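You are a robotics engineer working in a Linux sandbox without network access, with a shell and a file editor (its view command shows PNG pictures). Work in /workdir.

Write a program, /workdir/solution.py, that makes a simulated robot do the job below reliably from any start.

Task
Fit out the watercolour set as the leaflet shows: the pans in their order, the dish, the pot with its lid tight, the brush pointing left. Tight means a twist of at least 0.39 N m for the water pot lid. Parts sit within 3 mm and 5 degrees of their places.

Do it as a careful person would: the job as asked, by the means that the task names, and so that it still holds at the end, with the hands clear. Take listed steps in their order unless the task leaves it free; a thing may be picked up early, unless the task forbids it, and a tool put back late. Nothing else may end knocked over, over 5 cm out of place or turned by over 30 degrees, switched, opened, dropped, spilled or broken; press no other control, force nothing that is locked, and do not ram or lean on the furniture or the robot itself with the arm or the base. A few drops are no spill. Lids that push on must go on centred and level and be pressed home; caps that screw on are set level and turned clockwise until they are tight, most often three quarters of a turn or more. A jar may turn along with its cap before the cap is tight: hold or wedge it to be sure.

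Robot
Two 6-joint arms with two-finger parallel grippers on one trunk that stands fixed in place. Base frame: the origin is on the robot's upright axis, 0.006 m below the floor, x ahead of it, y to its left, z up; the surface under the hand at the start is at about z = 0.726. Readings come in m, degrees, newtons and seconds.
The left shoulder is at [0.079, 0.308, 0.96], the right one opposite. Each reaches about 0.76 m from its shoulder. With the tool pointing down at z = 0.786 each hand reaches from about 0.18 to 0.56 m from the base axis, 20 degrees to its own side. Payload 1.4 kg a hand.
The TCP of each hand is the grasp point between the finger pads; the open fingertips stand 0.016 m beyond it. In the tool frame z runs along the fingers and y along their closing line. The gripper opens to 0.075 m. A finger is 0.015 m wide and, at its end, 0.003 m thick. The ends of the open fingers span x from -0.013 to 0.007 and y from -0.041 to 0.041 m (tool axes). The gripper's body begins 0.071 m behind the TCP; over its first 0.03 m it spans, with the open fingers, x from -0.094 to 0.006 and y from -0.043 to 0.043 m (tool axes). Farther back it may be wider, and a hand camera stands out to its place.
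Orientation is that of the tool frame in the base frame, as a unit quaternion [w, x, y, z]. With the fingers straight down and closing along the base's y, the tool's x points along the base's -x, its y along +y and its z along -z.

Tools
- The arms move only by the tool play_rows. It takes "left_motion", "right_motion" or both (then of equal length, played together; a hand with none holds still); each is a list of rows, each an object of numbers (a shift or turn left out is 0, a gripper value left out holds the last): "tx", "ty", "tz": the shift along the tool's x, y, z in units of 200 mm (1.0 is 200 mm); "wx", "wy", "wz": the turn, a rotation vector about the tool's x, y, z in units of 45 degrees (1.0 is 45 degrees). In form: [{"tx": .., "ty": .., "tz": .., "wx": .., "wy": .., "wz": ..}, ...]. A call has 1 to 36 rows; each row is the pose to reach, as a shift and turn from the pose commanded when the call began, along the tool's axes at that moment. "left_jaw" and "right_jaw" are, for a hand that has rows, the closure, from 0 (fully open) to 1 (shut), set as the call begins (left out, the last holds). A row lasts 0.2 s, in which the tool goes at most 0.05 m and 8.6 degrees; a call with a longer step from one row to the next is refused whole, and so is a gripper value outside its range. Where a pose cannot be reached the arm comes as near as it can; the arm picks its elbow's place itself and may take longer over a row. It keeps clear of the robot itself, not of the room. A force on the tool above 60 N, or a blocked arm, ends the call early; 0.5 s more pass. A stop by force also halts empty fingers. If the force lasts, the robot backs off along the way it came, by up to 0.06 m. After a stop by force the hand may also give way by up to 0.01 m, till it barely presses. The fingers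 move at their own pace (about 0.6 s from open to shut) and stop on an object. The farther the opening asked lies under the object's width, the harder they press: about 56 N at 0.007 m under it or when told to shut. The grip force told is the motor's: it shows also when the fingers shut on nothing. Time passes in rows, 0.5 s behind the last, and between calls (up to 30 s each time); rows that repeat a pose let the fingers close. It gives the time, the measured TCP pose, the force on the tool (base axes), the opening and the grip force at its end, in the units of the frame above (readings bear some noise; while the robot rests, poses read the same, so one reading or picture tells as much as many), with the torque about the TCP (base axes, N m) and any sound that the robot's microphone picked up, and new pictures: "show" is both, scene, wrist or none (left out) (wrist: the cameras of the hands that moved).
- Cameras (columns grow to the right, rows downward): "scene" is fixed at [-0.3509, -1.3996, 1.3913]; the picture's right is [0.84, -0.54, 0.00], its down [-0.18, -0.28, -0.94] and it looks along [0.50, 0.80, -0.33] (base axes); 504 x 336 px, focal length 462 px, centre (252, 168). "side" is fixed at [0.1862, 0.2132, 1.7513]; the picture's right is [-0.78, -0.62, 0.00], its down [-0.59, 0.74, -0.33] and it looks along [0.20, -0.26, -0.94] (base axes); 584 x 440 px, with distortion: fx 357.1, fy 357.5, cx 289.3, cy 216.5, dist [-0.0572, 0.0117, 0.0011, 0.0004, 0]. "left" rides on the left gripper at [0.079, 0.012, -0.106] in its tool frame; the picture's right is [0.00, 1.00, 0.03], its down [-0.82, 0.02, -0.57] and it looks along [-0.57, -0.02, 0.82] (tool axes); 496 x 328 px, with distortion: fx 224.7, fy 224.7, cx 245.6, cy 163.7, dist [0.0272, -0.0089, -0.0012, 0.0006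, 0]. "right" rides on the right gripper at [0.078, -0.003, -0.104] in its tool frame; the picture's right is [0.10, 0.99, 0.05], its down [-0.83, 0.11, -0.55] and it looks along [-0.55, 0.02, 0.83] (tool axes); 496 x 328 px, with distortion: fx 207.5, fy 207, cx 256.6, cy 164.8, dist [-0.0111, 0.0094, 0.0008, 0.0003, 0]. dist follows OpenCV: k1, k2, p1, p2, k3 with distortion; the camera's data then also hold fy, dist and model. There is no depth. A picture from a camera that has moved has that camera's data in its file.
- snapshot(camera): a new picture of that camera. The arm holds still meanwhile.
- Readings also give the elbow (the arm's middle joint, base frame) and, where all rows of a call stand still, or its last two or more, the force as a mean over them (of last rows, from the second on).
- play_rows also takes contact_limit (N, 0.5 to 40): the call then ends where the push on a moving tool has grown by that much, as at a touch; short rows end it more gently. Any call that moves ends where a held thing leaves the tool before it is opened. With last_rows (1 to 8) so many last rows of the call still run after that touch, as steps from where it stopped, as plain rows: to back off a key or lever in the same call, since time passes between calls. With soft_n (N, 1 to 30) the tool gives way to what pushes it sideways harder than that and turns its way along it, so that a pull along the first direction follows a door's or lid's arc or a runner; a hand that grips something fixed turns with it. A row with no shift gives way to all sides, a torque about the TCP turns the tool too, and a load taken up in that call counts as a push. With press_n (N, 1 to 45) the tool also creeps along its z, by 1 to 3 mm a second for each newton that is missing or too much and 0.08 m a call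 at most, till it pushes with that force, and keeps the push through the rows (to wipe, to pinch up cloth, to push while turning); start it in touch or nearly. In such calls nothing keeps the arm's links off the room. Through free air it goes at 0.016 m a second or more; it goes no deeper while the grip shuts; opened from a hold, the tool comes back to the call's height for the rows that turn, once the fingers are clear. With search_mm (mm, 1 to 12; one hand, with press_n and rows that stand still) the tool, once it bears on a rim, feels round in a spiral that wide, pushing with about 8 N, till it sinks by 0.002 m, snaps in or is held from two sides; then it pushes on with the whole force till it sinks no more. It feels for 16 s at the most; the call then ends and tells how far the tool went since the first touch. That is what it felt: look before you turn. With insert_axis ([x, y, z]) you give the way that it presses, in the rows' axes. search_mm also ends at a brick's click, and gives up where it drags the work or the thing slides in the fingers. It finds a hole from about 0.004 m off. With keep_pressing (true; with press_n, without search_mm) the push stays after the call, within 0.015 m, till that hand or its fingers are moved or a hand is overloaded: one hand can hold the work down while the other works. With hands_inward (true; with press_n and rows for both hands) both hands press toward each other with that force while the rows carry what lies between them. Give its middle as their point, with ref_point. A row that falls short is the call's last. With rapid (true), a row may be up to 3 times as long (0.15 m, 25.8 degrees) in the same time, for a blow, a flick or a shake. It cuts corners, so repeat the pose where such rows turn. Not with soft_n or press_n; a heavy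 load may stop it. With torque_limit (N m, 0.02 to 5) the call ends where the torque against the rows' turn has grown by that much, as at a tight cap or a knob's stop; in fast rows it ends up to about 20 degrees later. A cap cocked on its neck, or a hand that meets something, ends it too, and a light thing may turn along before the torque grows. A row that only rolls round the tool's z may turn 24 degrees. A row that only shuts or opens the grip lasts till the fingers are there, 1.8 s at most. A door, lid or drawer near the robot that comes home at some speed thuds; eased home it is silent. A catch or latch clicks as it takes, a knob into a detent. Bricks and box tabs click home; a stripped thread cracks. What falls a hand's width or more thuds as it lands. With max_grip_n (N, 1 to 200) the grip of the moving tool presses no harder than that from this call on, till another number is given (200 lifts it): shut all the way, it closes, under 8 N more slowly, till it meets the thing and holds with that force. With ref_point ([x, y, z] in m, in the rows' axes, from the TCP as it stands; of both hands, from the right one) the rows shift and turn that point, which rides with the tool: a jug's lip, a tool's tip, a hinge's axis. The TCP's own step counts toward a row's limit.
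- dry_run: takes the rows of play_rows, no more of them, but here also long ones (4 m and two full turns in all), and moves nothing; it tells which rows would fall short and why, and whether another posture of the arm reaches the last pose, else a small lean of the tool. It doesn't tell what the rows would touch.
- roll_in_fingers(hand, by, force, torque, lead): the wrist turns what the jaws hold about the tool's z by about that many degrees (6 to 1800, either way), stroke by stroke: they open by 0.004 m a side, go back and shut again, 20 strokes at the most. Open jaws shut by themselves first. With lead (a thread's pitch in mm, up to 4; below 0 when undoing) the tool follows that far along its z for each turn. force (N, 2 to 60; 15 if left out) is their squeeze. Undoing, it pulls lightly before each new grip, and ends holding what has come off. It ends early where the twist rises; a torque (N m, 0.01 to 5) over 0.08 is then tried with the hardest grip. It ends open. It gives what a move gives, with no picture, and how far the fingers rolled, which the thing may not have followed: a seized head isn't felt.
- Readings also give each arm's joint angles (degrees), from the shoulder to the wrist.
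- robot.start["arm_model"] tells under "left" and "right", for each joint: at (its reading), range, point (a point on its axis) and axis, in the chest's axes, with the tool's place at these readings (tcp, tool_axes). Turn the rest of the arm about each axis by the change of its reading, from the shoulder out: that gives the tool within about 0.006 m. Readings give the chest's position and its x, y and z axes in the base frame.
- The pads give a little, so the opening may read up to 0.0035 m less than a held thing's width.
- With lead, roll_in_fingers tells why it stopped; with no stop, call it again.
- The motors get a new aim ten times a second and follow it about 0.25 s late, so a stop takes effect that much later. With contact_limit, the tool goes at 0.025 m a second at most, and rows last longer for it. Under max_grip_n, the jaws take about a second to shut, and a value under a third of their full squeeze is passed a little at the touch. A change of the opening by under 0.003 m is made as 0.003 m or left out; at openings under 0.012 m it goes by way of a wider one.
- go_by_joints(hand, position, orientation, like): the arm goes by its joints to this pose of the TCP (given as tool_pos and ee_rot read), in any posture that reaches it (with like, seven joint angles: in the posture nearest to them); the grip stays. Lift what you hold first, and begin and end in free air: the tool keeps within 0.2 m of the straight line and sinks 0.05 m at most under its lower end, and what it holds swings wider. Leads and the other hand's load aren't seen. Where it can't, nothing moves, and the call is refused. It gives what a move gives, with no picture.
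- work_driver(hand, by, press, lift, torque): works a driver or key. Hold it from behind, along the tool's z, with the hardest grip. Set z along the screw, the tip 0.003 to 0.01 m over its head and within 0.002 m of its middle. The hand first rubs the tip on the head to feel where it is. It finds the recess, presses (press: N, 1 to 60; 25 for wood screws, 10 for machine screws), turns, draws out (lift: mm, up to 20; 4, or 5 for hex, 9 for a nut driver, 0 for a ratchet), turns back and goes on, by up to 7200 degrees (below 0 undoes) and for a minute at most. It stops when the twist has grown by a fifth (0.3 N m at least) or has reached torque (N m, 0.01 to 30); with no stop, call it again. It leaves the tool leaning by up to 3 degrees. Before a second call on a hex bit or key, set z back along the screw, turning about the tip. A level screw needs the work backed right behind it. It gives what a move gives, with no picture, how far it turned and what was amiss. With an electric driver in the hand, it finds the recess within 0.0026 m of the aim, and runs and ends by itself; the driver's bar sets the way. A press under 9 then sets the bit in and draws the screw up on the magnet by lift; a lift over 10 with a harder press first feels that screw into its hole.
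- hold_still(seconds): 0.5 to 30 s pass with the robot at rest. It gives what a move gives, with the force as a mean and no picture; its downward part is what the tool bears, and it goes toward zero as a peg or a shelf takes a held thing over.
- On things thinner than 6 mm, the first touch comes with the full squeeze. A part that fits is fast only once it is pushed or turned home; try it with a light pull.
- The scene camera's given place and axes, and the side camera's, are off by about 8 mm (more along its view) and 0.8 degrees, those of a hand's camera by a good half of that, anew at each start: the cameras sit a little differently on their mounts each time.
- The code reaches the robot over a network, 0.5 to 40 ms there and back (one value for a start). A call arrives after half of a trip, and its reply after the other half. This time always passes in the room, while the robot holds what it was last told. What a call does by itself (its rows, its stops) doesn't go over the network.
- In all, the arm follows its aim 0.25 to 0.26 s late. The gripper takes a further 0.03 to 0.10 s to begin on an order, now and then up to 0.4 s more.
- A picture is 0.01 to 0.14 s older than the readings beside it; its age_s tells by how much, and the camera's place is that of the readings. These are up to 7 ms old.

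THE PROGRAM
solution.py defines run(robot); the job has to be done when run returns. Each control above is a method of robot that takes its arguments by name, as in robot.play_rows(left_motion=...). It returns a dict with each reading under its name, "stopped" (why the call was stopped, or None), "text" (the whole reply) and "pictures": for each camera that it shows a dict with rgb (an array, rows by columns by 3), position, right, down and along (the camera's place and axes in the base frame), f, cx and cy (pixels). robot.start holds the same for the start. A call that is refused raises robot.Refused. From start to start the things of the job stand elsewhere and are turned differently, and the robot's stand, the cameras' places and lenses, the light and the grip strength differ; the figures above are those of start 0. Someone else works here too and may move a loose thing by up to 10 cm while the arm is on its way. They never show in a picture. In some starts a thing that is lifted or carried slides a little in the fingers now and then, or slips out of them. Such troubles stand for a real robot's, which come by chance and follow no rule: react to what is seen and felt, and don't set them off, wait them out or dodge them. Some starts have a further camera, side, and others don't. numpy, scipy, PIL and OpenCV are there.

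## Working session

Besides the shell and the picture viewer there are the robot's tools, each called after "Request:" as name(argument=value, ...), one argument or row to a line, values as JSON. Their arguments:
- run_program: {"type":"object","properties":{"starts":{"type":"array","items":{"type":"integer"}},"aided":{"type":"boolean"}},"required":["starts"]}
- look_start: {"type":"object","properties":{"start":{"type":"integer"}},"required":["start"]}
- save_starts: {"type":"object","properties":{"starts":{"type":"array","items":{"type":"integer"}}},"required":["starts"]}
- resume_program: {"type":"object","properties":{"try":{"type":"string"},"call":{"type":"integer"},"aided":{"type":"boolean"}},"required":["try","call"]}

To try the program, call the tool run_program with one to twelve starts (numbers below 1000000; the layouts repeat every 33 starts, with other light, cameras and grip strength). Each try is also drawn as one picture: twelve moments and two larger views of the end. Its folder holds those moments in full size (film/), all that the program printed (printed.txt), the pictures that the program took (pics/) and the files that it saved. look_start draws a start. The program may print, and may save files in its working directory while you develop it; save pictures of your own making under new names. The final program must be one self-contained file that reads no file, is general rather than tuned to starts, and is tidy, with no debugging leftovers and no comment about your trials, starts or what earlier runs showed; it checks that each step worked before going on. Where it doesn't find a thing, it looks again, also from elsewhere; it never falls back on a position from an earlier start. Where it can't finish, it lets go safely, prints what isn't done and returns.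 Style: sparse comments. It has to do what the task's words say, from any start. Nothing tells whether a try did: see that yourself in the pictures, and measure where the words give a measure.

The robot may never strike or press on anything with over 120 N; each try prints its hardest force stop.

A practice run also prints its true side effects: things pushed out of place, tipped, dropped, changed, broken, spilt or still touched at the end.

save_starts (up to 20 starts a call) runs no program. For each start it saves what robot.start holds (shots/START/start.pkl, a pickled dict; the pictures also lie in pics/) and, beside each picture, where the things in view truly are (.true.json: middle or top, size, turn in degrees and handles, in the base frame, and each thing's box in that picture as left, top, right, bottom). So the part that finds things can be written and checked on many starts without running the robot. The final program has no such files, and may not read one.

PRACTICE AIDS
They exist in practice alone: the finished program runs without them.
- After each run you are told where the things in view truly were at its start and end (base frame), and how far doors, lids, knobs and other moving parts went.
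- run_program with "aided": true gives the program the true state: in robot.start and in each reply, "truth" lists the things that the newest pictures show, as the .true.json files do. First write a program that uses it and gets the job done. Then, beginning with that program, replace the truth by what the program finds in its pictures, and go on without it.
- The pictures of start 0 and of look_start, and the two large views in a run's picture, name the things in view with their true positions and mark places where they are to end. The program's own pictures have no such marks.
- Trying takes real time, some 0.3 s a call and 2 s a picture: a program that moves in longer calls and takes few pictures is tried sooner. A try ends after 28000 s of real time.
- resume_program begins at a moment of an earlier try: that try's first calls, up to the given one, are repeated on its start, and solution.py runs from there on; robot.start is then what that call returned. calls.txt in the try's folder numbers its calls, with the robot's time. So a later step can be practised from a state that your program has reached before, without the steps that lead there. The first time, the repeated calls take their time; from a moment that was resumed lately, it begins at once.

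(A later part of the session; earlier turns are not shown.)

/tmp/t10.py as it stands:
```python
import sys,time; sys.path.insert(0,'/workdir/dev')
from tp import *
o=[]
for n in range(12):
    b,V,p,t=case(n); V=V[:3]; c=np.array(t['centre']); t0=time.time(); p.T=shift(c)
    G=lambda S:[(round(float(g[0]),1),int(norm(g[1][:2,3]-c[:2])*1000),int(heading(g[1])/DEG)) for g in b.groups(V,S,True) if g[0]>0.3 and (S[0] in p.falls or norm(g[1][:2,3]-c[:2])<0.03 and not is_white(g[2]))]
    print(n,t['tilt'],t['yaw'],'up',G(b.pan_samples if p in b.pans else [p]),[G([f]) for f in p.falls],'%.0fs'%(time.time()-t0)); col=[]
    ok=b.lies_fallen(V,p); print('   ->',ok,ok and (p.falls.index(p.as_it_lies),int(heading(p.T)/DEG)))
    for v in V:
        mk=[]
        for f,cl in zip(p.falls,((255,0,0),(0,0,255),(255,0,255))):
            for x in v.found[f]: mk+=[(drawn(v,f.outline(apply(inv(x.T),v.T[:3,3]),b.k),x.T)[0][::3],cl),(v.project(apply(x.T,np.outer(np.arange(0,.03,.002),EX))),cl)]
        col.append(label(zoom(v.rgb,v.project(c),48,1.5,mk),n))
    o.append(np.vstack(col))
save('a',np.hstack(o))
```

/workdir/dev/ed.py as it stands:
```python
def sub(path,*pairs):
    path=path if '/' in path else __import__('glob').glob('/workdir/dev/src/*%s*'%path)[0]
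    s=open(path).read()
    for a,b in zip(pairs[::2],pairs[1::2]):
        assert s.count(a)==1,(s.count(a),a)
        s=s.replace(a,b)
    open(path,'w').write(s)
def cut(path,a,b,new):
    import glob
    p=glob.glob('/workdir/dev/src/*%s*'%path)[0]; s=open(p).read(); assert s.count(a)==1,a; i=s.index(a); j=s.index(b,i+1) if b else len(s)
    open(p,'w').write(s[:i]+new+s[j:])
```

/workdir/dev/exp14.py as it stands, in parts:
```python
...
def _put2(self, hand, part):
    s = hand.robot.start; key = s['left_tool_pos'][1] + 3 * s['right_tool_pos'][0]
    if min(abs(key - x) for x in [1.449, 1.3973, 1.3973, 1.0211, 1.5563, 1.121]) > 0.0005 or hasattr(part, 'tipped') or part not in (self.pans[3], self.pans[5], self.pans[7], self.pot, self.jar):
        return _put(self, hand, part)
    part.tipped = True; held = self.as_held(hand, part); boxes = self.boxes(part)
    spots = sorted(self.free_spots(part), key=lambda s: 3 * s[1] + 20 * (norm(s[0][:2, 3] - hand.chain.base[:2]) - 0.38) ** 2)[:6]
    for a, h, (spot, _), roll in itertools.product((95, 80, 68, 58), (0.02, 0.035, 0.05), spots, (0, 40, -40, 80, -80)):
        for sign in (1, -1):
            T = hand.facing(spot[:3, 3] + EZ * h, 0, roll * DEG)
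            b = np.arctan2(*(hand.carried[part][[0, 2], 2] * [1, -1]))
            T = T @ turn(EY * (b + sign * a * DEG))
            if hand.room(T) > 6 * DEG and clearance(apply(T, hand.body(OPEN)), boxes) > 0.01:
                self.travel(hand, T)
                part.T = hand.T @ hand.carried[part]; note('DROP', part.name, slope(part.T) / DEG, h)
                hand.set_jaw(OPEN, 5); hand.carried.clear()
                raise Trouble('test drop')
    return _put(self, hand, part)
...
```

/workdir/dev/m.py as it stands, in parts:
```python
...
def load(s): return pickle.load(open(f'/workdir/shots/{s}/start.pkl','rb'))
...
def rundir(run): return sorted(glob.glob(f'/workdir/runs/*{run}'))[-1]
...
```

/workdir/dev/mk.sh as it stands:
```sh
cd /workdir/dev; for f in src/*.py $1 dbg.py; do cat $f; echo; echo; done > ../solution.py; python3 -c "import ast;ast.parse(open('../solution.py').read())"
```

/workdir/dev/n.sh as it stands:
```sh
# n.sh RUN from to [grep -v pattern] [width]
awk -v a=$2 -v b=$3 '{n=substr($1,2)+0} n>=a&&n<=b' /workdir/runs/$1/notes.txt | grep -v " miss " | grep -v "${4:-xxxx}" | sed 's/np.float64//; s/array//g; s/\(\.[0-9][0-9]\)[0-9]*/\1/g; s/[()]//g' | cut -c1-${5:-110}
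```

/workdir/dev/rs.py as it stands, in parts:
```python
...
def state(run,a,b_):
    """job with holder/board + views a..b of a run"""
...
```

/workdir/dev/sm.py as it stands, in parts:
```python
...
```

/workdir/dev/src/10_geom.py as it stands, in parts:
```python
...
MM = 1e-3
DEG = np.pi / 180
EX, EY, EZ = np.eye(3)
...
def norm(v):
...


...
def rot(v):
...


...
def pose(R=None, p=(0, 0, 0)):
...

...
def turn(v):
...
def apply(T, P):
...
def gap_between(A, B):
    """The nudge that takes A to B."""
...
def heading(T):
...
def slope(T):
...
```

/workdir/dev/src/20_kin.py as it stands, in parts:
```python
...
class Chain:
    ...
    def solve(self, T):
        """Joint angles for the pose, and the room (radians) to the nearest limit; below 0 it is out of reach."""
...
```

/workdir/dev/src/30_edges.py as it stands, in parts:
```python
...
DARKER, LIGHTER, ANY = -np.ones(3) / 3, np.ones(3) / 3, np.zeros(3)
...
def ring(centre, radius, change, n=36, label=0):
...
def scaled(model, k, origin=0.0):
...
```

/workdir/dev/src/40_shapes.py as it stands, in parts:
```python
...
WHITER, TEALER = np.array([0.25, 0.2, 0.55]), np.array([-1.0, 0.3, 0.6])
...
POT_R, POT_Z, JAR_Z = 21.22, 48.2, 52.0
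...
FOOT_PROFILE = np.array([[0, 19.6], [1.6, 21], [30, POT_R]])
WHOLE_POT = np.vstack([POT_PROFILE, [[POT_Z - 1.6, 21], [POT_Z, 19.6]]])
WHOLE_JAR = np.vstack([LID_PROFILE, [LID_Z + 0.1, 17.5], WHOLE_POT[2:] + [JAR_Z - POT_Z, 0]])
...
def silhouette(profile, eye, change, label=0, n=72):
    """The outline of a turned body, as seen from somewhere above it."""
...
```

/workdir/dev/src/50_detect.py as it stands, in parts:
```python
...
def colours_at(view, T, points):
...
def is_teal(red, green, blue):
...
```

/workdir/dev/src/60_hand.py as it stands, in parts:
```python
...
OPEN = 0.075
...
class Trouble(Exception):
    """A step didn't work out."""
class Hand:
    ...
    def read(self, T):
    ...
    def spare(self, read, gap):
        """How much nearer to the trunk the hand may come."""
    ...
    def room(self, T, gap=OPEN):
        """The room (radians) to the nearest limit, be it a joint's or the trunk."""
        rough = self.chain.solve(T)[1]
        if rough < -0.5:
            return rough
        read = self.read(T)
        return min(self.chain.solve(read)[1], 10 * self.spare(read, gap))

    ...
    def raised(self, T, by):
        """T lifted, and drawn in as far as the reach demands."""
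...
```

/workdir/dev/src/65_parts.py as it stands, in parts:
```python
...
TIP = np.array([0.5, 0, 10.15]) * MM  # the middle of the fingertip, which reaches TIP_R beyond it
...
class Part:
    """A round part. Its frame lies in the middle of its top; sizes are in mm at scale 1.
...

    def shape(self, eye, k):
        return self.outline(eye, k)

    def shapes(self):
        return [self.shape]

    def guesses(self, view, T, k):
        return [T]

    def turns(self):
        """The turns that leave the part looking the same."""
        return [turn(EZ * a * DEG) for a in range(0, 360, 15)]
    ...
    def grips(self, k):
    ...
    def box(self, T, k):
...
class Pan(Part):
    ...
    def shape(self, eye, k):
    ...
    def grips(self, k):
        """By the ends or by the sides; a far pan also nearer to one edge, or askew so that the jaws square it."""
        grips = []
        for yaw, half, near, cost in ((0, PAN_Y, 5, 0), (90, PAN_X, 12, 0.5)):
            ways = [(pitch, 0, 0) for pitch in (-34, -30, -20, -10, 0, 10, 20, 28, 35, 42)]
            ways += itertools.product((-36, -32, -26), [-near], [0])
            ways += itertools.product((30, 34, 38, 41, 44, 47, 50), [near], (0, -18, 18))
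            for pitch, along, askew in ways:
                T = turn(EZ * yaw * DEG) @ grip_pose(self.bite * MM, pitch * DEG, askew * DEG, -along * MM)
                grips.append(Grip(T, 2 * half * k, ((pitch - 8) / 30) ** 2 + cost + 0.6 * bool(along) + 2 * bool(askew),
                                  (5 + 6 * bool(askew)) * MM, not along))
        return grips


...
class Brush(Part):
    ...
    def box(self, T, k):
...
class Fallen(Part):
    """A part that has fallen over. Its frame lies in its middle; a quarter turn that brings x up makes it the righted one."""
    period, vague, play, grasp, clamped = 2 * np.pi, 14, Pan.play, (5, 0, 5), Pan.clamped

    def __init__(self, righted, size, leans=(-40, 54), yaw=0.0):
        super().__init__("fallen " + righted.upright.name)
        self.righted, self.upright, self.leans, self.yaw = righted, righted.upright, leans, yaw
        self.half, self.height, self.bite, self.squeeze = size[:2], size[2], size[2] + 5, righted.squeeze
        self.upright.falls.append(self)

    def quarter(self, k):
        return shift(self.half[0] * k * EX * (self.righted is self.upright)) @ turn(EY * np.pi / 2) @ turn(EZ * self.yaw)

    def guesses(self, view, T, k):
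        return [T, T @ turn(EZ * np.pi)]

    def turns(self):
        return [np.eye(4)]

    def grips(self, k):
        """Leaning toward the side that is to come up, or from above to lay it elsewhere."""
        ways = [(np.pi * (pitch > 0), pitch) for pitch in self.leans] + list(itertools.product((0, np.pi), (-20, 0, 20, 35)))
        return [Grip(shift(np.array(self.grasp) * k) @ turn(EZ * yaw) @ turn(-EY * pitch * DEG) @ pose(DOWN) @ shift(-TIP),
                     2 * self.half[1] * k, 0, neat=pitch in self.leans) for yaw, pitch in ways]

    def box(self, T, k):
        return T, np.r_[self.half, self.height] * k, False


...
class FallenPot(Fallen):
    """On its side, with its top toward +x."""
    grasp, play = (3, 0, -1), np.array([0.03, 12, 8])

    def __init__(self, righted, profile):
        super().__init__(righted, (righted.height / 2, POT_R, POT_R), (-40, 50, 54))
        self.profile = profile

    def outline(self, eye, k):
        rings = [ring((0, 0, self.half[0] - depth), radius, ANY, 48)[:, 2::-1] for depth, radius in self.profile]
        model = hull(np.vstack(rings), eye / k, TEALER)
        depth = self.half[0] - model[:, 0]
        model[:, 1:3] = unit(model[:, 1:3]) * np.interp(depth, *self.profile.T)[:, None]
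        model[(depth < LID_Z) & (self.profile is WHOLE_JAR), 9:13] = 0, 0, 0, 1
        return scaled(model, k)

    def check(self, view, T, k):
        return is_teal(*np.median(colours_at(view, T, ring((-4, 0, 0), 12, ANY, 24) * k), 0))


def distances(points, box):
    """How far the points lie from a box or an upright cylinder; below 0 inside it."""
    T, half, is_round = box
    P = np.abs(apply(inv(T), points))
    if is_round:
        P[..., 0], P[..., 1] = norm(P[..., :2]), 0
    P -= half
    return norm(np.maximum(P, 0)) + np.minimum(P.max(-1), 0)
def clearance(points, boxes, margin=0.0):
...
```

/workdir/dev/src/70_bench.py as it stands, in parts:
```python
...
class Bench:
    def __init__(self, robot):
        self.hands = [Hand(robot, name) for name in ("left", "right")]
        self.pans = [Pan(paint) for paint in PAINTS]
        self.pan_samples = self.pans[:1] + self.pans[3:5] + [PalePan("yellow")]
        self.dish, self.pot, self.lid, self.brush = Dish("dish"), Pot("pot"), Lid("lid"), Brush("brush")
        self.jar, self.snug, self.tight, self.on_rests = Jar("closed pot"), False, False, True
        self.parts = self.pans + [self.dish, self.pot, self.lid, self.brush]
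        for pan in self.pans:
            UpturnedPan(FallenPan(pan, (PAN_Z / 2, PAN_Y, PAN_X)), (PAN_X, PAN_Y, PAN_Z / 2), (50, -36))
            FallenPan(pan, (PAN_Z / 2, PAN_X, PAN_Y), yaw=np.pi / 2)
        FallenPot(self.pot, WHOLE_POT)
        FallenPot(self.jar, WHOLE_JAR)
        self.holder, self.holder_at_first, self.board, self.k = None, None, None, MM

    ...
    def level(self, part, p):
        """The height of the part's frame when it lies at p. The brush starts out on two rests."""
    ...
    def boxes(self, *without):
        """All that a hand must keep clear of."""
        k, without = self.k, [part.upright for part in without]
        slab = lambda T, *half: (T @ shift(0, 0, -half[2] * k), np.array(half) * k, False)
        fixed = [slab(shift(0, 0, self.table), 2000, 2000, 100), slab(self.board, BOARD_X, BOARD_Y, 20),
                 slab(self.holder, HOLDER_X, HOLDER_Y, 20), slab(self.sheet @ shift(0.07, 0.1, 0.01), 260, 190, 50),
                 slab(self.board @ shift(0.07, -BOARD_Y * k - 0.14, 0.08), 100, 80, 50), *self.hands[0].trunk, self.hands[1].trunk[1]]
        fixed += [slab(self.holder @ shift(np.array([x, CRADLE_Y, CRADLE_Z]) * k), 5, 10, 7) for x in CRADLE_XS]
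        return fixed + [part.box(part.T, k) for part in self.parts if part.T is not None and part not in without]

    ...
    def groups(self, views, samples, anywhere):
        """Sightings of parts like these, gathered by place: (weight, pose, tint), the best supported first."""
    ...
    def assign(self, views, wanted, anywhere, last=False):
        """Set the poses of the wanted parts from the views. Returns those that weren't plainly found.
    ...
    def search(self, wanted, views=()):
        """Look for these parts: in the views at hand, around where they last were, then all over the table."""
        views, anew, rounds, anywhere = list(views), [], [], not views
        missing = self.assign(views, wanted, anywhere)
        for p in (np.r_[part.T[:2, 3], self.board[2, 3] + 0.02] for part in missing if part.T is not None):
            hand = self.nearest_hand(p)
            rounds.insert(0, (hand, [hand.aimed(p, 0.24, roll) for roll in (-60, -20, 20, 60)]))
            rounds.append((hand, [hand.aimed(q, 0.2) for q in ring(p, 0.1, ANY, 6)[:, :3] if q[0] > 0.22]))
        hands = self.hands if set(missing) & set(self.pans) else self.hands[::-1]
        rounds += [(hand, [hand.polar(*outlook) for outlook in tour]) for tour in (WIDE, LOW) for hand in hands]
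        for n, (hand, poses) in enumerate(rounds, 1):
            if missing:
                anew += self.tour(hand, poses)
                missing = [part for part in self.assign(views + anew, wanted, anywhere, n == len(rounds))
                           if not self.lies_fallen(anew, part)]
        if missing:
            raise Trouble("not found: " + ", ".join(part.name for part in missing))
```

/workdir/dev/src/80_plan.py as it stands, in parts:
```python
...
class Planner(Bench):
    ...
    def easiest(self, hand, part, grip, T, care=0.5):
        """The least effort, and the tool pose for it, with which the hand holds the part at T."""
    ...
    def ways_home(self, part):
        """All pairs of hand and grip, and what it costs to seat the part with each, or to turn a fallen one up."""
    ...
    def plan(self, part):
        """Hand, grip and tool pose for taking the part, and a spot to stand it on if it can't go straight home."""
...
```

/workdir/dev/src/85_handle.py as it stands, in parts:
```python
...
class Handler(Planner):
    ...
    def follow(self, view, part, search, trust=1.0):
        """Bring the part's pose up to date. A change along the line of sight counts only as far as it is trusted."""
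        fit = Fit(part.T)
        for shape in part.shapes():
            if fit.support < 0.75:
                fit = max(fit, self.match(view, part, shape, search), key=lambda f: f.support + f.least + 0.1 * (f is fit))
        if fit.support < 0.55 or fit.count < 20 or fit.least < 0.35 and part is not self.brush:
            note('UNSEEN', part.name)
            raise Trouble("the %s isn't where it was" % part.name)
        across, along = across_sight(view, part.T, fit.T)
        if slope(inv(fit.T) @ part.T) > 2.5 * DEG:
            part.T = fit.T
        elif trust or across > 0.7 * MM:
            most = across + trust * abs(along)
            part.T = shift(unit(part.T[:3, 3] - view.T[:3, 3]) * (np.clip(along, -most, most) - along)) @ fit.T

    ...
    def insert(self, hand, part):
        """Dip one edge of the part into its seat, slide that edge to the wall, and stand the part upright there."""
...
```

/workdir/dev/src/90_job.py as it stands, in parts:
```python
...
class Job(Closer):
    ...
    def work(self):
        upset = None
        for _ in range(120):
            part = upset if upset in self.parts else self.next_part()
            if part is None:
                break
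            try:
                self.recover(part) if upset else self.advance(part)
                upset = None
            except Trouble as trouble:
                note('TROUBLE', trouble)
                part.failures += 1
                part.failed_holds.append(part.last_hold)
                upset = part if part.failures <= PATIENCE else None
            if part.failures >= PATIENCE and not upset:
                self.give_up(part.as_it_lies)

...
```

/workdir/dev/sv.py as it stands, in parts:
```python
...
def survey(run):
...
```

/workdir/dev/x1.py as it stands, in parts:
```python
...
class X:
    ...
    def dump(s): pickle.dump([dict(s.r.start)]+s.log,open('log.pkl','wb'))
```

View /workdir/dev/a.png

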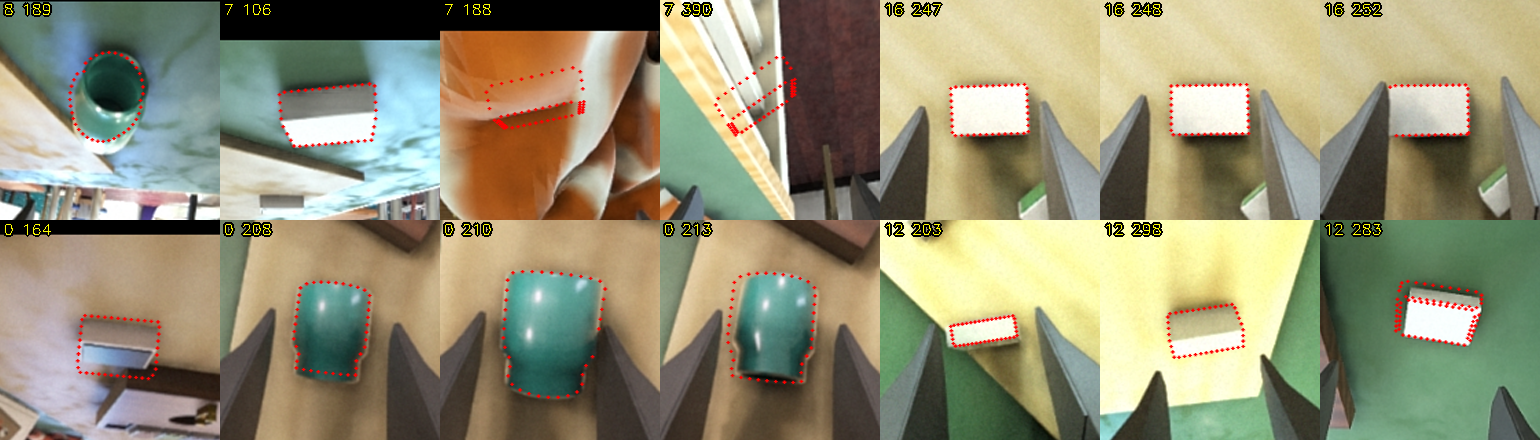

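```bash
cd /workdir/dev; for x in "9 191" "7 142" "12 92" "12 148" "16 131" "16 355"; do set -- $x; sh n.sh 028_start$1 $2 $2 "holder\|TROUBLE" 130; done; cat > /tmp/t13.py <<'E'
import sys; sys.path.insert(0,'/workdir/dev')
from rs import *
for s,i in ((9,191),(7,142),(12,92),(12,148),(16,131),(16,355)):
    run='028_start%d'%s; b,V,T=state(run,i,i)
    g=re.search(r'#%d fallen (\w+ pan) \S+ \(([\d.]+), array\(\[(.*?)\]\), np.float64\((.*?)\)'%i,open(rundir(run)+'/notes.txt').read())
    p=[p for p in b.pans if p.name==g[1]][0]; f=[f for f in p.falls if abs(f.height-float(g[2]))<0.01][0]
    f.T=p.T=pose(rot(EZ*float(g[4])*DEG),np.array(eval(g[3]))/1000); p.as_it_lies=f
    holds,put=b.ways_home(f); print(s,np.array([b.easiest(h,f,g_,f.T)[0] for h,g_ in holds]).round(1))
    try: print(b.plan(f)[3] is None)
    except Trouble as e: print(e)
E
python3 /tmp/t13.py
```

```text
#191 fallen black pan 0.87 0.50 70 [ 5.62 3.44 -26.85 0. -0. -0.27] loose 0.07 1.88
#142 fallen black pan 0.87 0.53 70 [ 1.81 10.76 -28.37 0.01 0. -0.14] loose 0.08 4.22
#92 fallen purple pan 0.86 0.51 69 [ 5.61 12.79 -27.28 0. 0. 2.16] loose 0.16 16.7
#148 fallen green pan 0.88 0.56 71 [ -2.15 -7.29 -23.94 -0. 0. -0.72] loose 0.16 12.4
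#131 fallen green pan 0.76 0.39 61 [ 0.77 7.66 -4.59 0.63 -0.04 4.01] loose 0.24 36.4
#355 fallen black pan 0.87 0.54 70 [ 5.75 8.65 -26.36 0.01 0. 1.24] loose 0 3.08e-06Traceback (most recent call last):
  File "/tmp/t13.py", line 6, in <module>
    p=[p for p in b.pans if p.name==g[1]][0]; f=[f for f in p.falls if abs(f.height-float(g[2]))<0.01][0]
                                    ~^^^
TypeError: 'NoneType' object is not subscriptable
```

```bash
cd /workdir/dev; cat > /tmp/e3.py <<'E'
import sys; sys.path.insert(0,'/workdir/dev')
from ed import *
sub('65_','''    period, vague, play, grasp, clamped = 2 * np.pi, 14, Pan.play, (5, 0, 5), Pan.clamped
''','''    period, vague, grasp, clamped = 2 * np.pi, 14, (5, 0, 5), Pan.clamped
    give, play = np.array([6, 6, 0.5]), np.array([0.03, 0.03, 8])
''','''    def guesses(self, view, T, k):
        return [T, T @ turn(EZ * np.pi)]
''','''    def shape(self, eye, k):
        model = self.outline(eye, k)
        model[:, 9:12] = ANY
        return model

    def shapes(self):
        return [self.outline, self.shape]

    def guesses(self, view, T, k):
        return [T, T @ turn(EZ * np.pi)]
''','2 * self.half[1] * k, 0, neat=','2 * self.half[1] * k, 3 * (pitch > 40), neat=',
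'''    grasp, play = (3, 0, -1), np.array([0.03, 12, 8])
''','''    grasp = (3, 0, -1)
''','''        return is_teal(*np.median(colours_at(view, T, ring((-4, 0, 0), 12, ANY, 24) * k), 0))
''','''        return is_teal(*np.median(colours_at(view, T, ring((-4, 0, 0), 12, ANY, 24) * k), 0))


class UpturnedPot(Fallen):
    period, grasp, turns, guesses, clamped, check = 0.0, (0, 0, 6), Part.turns, Part.guesses, Part.clamped, FallenPot.check

    def outline(self, eye, k):
        body = silhouette(FOOT_PROFILE, eye / k - self.height * EZ, TEALER, 0, 72)
        return scaled(body[body[:, 2] > -29], k, self.height * k * EZ)
''')
sub('70_','''        FallenPot(self.pot, WHOLE_POT)
        FallenPot(self.jar, WHOLE_JAR)
''','''        for part, profile in ((self.pot, WHOLE_POT), (self.jar, WHOLE_JAR)):
            UpturnedPot(FallenPot(part, profile), (POT_R, POT_R, part.height / 2), (50, -36))
''','[part.box(part.T, k) for part in self.parts if','[part.as_it_lies.box(part.T, k) for part in self.parts if')
sub('90_','part.failed_holds.append(part.last_hold)','part.as_it_lies.failed_holds.append(part.as_it_lies.last_hold)')
E
python3 /tmp/e3.py; cat > /tmp/t14.py <<'E'
import sys; sys.path.insert(0,'/workdir/dev')
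from rs import *
b,V,T=state('028_start0',311,314); b.parts[9:11]=[b.jar]; print([[round(g[0],1) for g in b.groups(V,[f],True)] for f in [b.jar]+b.jar.falls])
for s,i,w in ((9,191,0),(7,142,0),(12,92,0),(12,148,0),(16,131,0),(16,355,0),(8,189,0),(7,106,1),(0,164,0),(0,208,0),(0,210,0),(12,203,0),(12,298,0)):
    b,V,T=state('028_start%d'%s,i,i); v=V[0]; fo=v.r['follow'][0]; p=[p for p in b.parts if 'fallen '+p.name==fo['name']][0]
    f=min(p.falls,key=lambda f:abs(b.level(f,fo['prior'][:3,3])-fo['prior'][2,3])); f.T=fo['prior']; o=[]; m.note=lambda *a:o.append(np.round(a[1:3],2) if len(a)>3 else a[0])
    with contextlib.suppress(Trouble): b.follow(v,f,*fo['args'][0])
    print(s,i,*o,(gap_between(fo['prior'],f.T)/U).round(1))
E
python3 /tmp/t14.py; sed -i 's/range(12)/range(int(sys.argv[1]))/' /tmp/t10.py; python3 /tmp/t10.py 5 | cut -c1-150
```

```text
[[], [], [np.float64(11.9)]]
9 191 [0.61 0.5 ] [0.61 0.5 ] [-0.3  2.1  0.   0.  -0.  -0.3]
7 142 [0.82 0.77] [-0.9  6.6  0.2 -0.  -0.  -0.7]
12 92 [0.65 0.55] [0.65 0.55] [8.9 8.9 0.  0.  0.  2.5]
12 148 [0.66 0.55] [0.66 0.55] [-0.6 -4.4 -0.2 -0.   0.  -1.2]
16 131 [0.57 0.44] [0.59 0.51] [-3.1  3.2  0.5  0.8 -0.1  4.9]
16 355 [0.62 0.52] [0.62 0.52] [ 4.4  5.1 -0.   0.  -0.   0.8]
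8 189 [0.29 0.22] [0.81 0.78] [ 1.4 -1.2 -0.5 -0.   0.  -1. ]
7 106 [0.75 0.31] UNSEEN [0. 0. 0. 0. 0. 0.]
0 164 [0.48 0.45] [0.6  0.59] [ 0.9 18.2  0.1 -0.  -0.   6.5]
0 208 [0.8  0.55] [ 0.3  1.2  0.1  0.  -0.  -0.4]
0 210 [0.55 0.48] [0.73 0.62] [ 0.5 -3.6  1.7  0.  -0.2 -0.8]
12 203 [0.45 0.37] [0.46 0.46] UNSEEN [0. 0. 0. 0. 0. 0.]
12 298 [0.65 0.49] [0.79 0.74] [ 2.5  0.5 -0.2  0.1 -0.3  1.3]
0 90 -24.0 up [] [[(4.3, 11, -111)], []] 4s
   -> True (0, -111)
1 90 -79.0 up [] [[(1.4, 2, 10)], []] 4s
   -> False False
2 90 -62.0 up [] [[(2.6, 2, -152)], []] 5s
   -> True (0, -152)
3 76 129.0 up [] [[(1.6, 15, -21)], []] 4s
   -> True (0, -21)
4 91 112.0 up [] [[(3.7, 14, -161)], []] 4s
   -> True (0, -161)
```

```bash
cd /workdir/dev; python3 - <<'E'
from ed import *
sub('85_','''            if fit.support < 0.75:
                fit = max(fit''','''            if fit.support < 0.75 or fit.least < 0.35:
                fit = max(fit''')
E
cat sv.py | cut -c1-200; cat src/20_kin.py; sh n.sh 028_start5 40 64 "holder\|stage\|sink\|reach\|AT\|yellow" 150 | grep orange; python3 sm.py 0 028_5:61,62
```

```text
# cached surveys
from rp import *
RUNS=['026_start%d'%s for s in (15,2,3,5,6,10,11,14,16,17,18,19)]+['023_start%d'%s for s in (0,7,8,9,12,13)]+['024_start1']
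def survey(run):
    f='/tmp/sv/%s.pkl'%run; b=replay_job(run)
    if not os.path.exists(f):
        V=b.calibrate(); pickle.dump((len(V),b.holder,b.board,b.k,[(h.errors,h.mount,h.white) for h in b.hands]),open(f,'wb'))
    n,b.holder,b.board,b.k,H=pickle.load(open(f,'rb')); b.holder_at_first=b.holder
    for h,x in zip(b.hands,H): h.errors,h.mount,h.white=x
    V=[]
    for h,p,rd,g in survey_views(run)[1][:n]:
        v=View(p); v.hand,v.reading,v.gap=b.hands[h=='right'],rd,g; v.eye,v.grazing,v.found=None,[],{}; V.append(v.hand.locate(v))
    return b,V
if __name__=='__main__':
    for r in RUNS[int(sys.argv[1])::2]: survey(r)
# ---------------------------------------------------------------- kinematics

DOWN = np.diag([-1.0, 1.0, -1.0])


class Chain:
    """Base yaw, three parallel pitch joints, wrist yaw and wrist roll."""

    def __init__(self, model, chest):
        self.used = [i for i, a in enumerate(model["axis"]) if norm(a) > 0.5]
        pick = lambda key: np.array(model[key], float)[self.used]
        self.at, self.limits = pick("at") * DEG, pick("range") * DEG
        self.points, self.axes = apply(chest, pick("point")), unit(pick("axis") @ chest[:3, :3].T)
        self.tool = chest @ pose(squared(model["tool_axes"]).T, model["tcp"])
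        square = self.at.copy()
        square[4] = self.limits[4].mean()
        self.tool, self.points, self.axes = self.walk(square)
        self.at = square
        a, p = self.axes, self.points
        self.wrist = p[4] + a[4] * np.dot(p[5] - p[4], a[4])
        self.wrist_in_tool = apply(inv(self.tool), self.wrist)
        self.outward = np.cross(a[1], EZ)
        self.base = p[0]

    def walk(self, q):
        T, points, axes = np.eye(4), [], []
        for p, a, d in zip(self.points, self.axes, q - self.at):
            points.append(apply(T, p))
            axes.append(T[:3, :3] @ a)
            R = rot(a * d)
            T = T @ pose(R, p - R @ p)
        return T @ self.tool, np.array(points), np.array(axes)

    def solve(self, T):
        """Joint angles for the pose, and the room (radians) to the nearest limit; below 0 it is out of reach."""
        a, p = self.axes, self.points
        wrist = apply(T, self.wrist_in_tool) - p[0]
        yaw = wrap(np.arctan2(wrist[1], wrist[0]) - np.arctan2(self.outward[1], self.outward[0]))
        back = rot(-yaw * EZ)
        frame = np.column_stack([self.outward, a[1], EZ])
        flat = lambda v: complex(v @ frame[:, 0], -v @ EZ)
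        R = back @ T[:3, :3] @ self.tool[:3, :3].T
        v = R @ a[5]
        d5 = np.arcsin(np.clip(v @ a[1], -1, 1)) * np.sign(np.cross(a[4], a[5]) @ a[1])
        pitch = np.angle(flat(v) / flat(a[5]))
        rest = rot(-a[4] * d5) @ rot(-a[1] * pitch) @ R @ a[4]
        d6 = np.arctan2(np.cross(a[4], rest) @ a[5], a[4] @ rest)
        goal = flat(back @ wrist + p[0] - p[1]) - flat(self.wrist - p[3]) * np.exp(1j * pitch)
        upper, fore = flat(p[2] - p[1]), flat(p[3] - p[2])
        stretch = (abs(goal) ** 2 - abs(upper) ** 2 - abs(fore) ** 2) / (2 * abs(upper) * abs(fore))
        bend = np.arccos(np.clip(stretch, -1, 0.995))
        d3 = bend - np.angle(fore / upper)
        d2 = np.angle(goal / (upper + fore * np.exp(1j * d3)))
        q = self.at + np.array([yaw * np.sign(a[0][2]), d2, d3, pitch - d2 - d3, d5, d6])
        q[[0, 3, 5]] = wrap(q[[0, 3, 5]])
        room = min(np.min(q - self.limits[:, 0]), np.min(self.limits[:, 1] - q))
        return q, min(room, 1.5 * (0.99 - stretch))

    def nearest(self, T, more=0):
        """The pose with the joints turned on by more, as far as they go."""
        return self.walk(np.clip(self.solve(T)[0] + more, *self.limits.T))[0]
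#43 assign orange pan 0.23 4.71, [175.59, 362.36, 732.17], [0.77, 0.38, 0.16]
#59 TROUBLE no way to bring the orange pan to its place
#64 assign orange pan 0.11 27.44, [176.31, 362.78, 732.17], [0.82, 0.41, 0.17]
#64 TROUBLE no way to bring the orange pan to its place
```

View /workdir/dev/a.png

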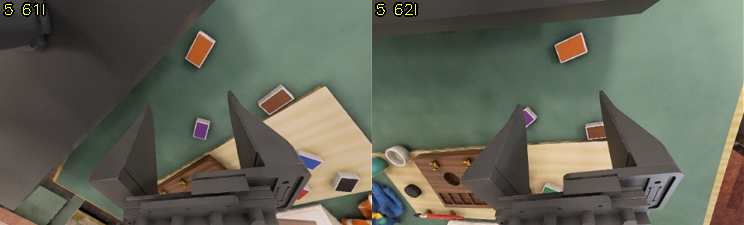

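```bash
cd /workdir/dev; cat > /tmp/t15.py <<'E'
import sys; sys.path.insert(0,'/workdir/dev')
from sv import *
for run in ('028_start5','026_start5'):
    b,V=survey(run); b.assign(V,b.pans,False); p=b.pans[1]; h=b.hands[0]; print(run,p.T[:3,3],heading(p.T)/DEG,h.chain.base,h.chain.limits.T/DEG)
    pickle.dump(([q.T for q in b.pans]),open('/tmp/sv/%s_pans.pkl'%run,'wb'))
    o=[]
    for g in p.grips(b.k):
        for S in p.turns():
            T=p.T@S@g.T; r=h.read(T); q,room=h.chain.solve(r); sp=h.spare(r,g.opening); body=h.body(g.opening)
            o.append((min(room,10*sp)/DEG,room/DEG,sp*1000,clearance(apply(T,body),b.boxes(p),0.05*norm((body-TIP)*[1,0,1]))*1000,180-slope(g.T)/DEG,g.width*1000,*(r[:3,3]*1000),*(q/DEG)))
    print(np.array(sorted(o)[::-1][:7]).round().astype(int))
E
python3 /tmp/t15.py
```

```text
028_start5 [0.176 0.362 0.732] 19.663649337839317 [0.06  0.3   0.919] [[-148.  -88.    2.  -88.    2. -118.]
 [ 173.  118.  175.   88.  178.  118.]]
[[ -2  44  -4   1  36  41 189 365 734 -23  48 122  44  93  -1]
 [ -5  46  -9   3  34  41 184 364 734 -23  45 126  42  93  -2]
 [ -5  48  -9   2  32  41 189 365 735 -23  44 126  40  93  -2]
 [ -6  45 -10   2  30  41 184 364 735 -23  41 130  37  93  -2]
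 [ -7  43 -11   0  26  41 189 365 736 -24  38 132  34  92  -2]
 [ -9  36 -15  -4  20  41 184 364 736 -24  32 139  27  92  -3]
 [-12  27 -20 -15  36  26 182 342 736  27  40 148  19 114 -36]]
026_start5 [0.176 0.362 0.731] 19.25094713870224 [0.06  0.3   0.919] [[-148.  -88.    2.  -88.    2. -118.]
 [ 173.  118.  175.   88.  178.  118.]]
[[ -2  44  -4   1  36  41 189 365 733 -23  48 122  44  93  -2]
 [ -6  47 -10   2  34  41 184 364 734 -23  45 126  41  93  -2]
 [ -6  48 -10   1  32  41 189 365 734 -23  44 126  40  93  -2]
 [ -6  46 -11   1  30  41 184 364 734 -23  42 129  37  93  -2]
 [ -7  43 -12  -1  26  41 189 365 735 -23  38 132  34  92  -2]
 [ -9  36 -16  -4  20  41 184 364 736 -24  32 139  27  92  -3]
 [-12  27 -20 -14  36  26 182 341 735  27  40 148  19 114 -36]]
```

```bash
cd /workdir/dev; python3 - <<'E'
from ed import *
sub('65_','ways += itertools.product((-36, -32, -26), [-near], [0])','ways += itertools.product((-39, -36, -32, -26), (-near, -near - 4), [0])',
'+ cost + 0.6 * bool(along) + 2','+ cost + 0.6 * abs(along) / near + 2')
E
sed -i "s/b.assign(V,b.pans,False);/[setattr(q,'T',T) for q,T in zip(b.pans,pickle.load(open('\/tmp\/sv\/%s_pans.pkl'%run,'rb')))]; [setattr(q,'rim',pocket_middle(i)) for i,q in enumerate(b.pans)];/; s/,h.chain.base,h.chain.limits.T\/DEG//; s/\[:7\]/[:5]/" /tmp/t15.py; cat >> /tmp/t15.py <<'E'
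    h,g,tool,spot=b.plan(p); print(180-slope(g.T)/DEG,g.T[:3,3],spot[:3,3],'table',(apply(tool,h.body(g.opening))[:,2]-b.table)[-70:].min())
    print([round(h.spare(h.read(h.raised(tool,z*MM)),g.opening)*1000) for z in (0,5,10,16,26,40,56)],h.spare(h.read(h.raised(tool,56*MM)),OPEN))
E
python3 /tmp/t15.py
```

```text
028_start5 [0.176 0.362 0.732] 19.663649337839317
[[  3  40   6  -6  39  41 192 367 733 -23  51 118  48  93  -1]
 [  1  40   2  -4  39  41 189 365 733 -23  51 120  48  93  -1]
 [  0  43  -1   0  36  41 193 367 734 -23  48 121  45  93  -1]
 [ -2  44  -4   1  36  41 189 365 734 -23  48 122  44  93  -1]
 [ -5  47  -8   2  32  41 193 367 735 -23  44 125  41  93  -2]]
36.0 [0.015 0.    0.009] [ 0.269 -0.051  0.732] table 0.01999913012758625
[-1, 2, 5, 10, 15, 8, 0] -0.00339812614466734
026_start5 [0.176 0.362 0.731] 19.25094713870224
[[  3  40   6  -6  39  41 193 367 733 -23  51 118  48  93  -1]
 [  1  41   2  -4  39  41 189 365 733 -23  51 119  47  93  -1]
 [  0  43   0   0  36  41 193 367 733 -23  48 121  45  93  -2]
 [ -2  44  -4   1  36  41 189 365 733 -23  48 122  44  93  -2]
 [ -5  47  -9   2  32  41 193 367 734 -23  44 125  41  93  -2]]
36.0 [0.015 0.    0.009] [ 0.269 -0.051  0.731] table 0.02000491365847279
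[0, 2, 5, 10, 16, 9, 1] -0.002323113056799506
```

```bash
cd /workdir/dev; python3 - <<'E'
from ed import *
sub('60_','''        return min(self.chain.solve(read)[1], 10 * self.spare(read, gap))''','''        spare = self.spare(read, gap)
        return min(self.chain.solve(read)[1], max(10 * spare, 2.5 * spare))''')
sub('70_','''        if missing:
            raise Trouble("not found''','''        for part in missing:
            part.failures += 2
        if missing:
            raise Trouble("not found''')
E
X=$(python3 -c "
from m import *
print([round(load(s)['pictures']['left']['f']+3*load(s)['pictures']['right']['f'],2) for s in (8,9,16)])"); echo $X; sed -i "s/key = s.*/key = s['pictures']['left']['f'] + 3 * s['pictures']['right']['f']/; s/for x in \[[0-9., ]*\]) > 0.0005/for x in $X) > 0.02/; s/(self.pans\[3\], self.pans\[5\], self.pans\[7\], self.pot, self.jar)/(self.pans[5], self.pans[7], self.pot, self.jar)/" exp14.py; sed -n 3,4p exp14.py | cut -c1-190; sh mk.sh exp14.py; tail -qn1 ../runs/028_start*/notes.txt | cut -d' ' -f4 | tr '\n' ' '
```

```text
[724.8, 898.7, 778.9]
    s = hand.robot.start; key = s['pictures']['left']['f'] + 3 * s['pictures']['right']['f']
    if min(abs(key - x) for x in [724.8, 898.7, 778.9]) > 0.02 or hasattr(part, 'tipped') or part not in (self.pans[5], self.pans[7], self.pot, self.jar):
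5.11e+03 2.36e+03 3.02e+03 5.35e+03 2.31e+03 1.95e+03 6.25e+03 2.64e+03 2.4e+03 9.27e+03 2.22e+03 6.22e+03 
```

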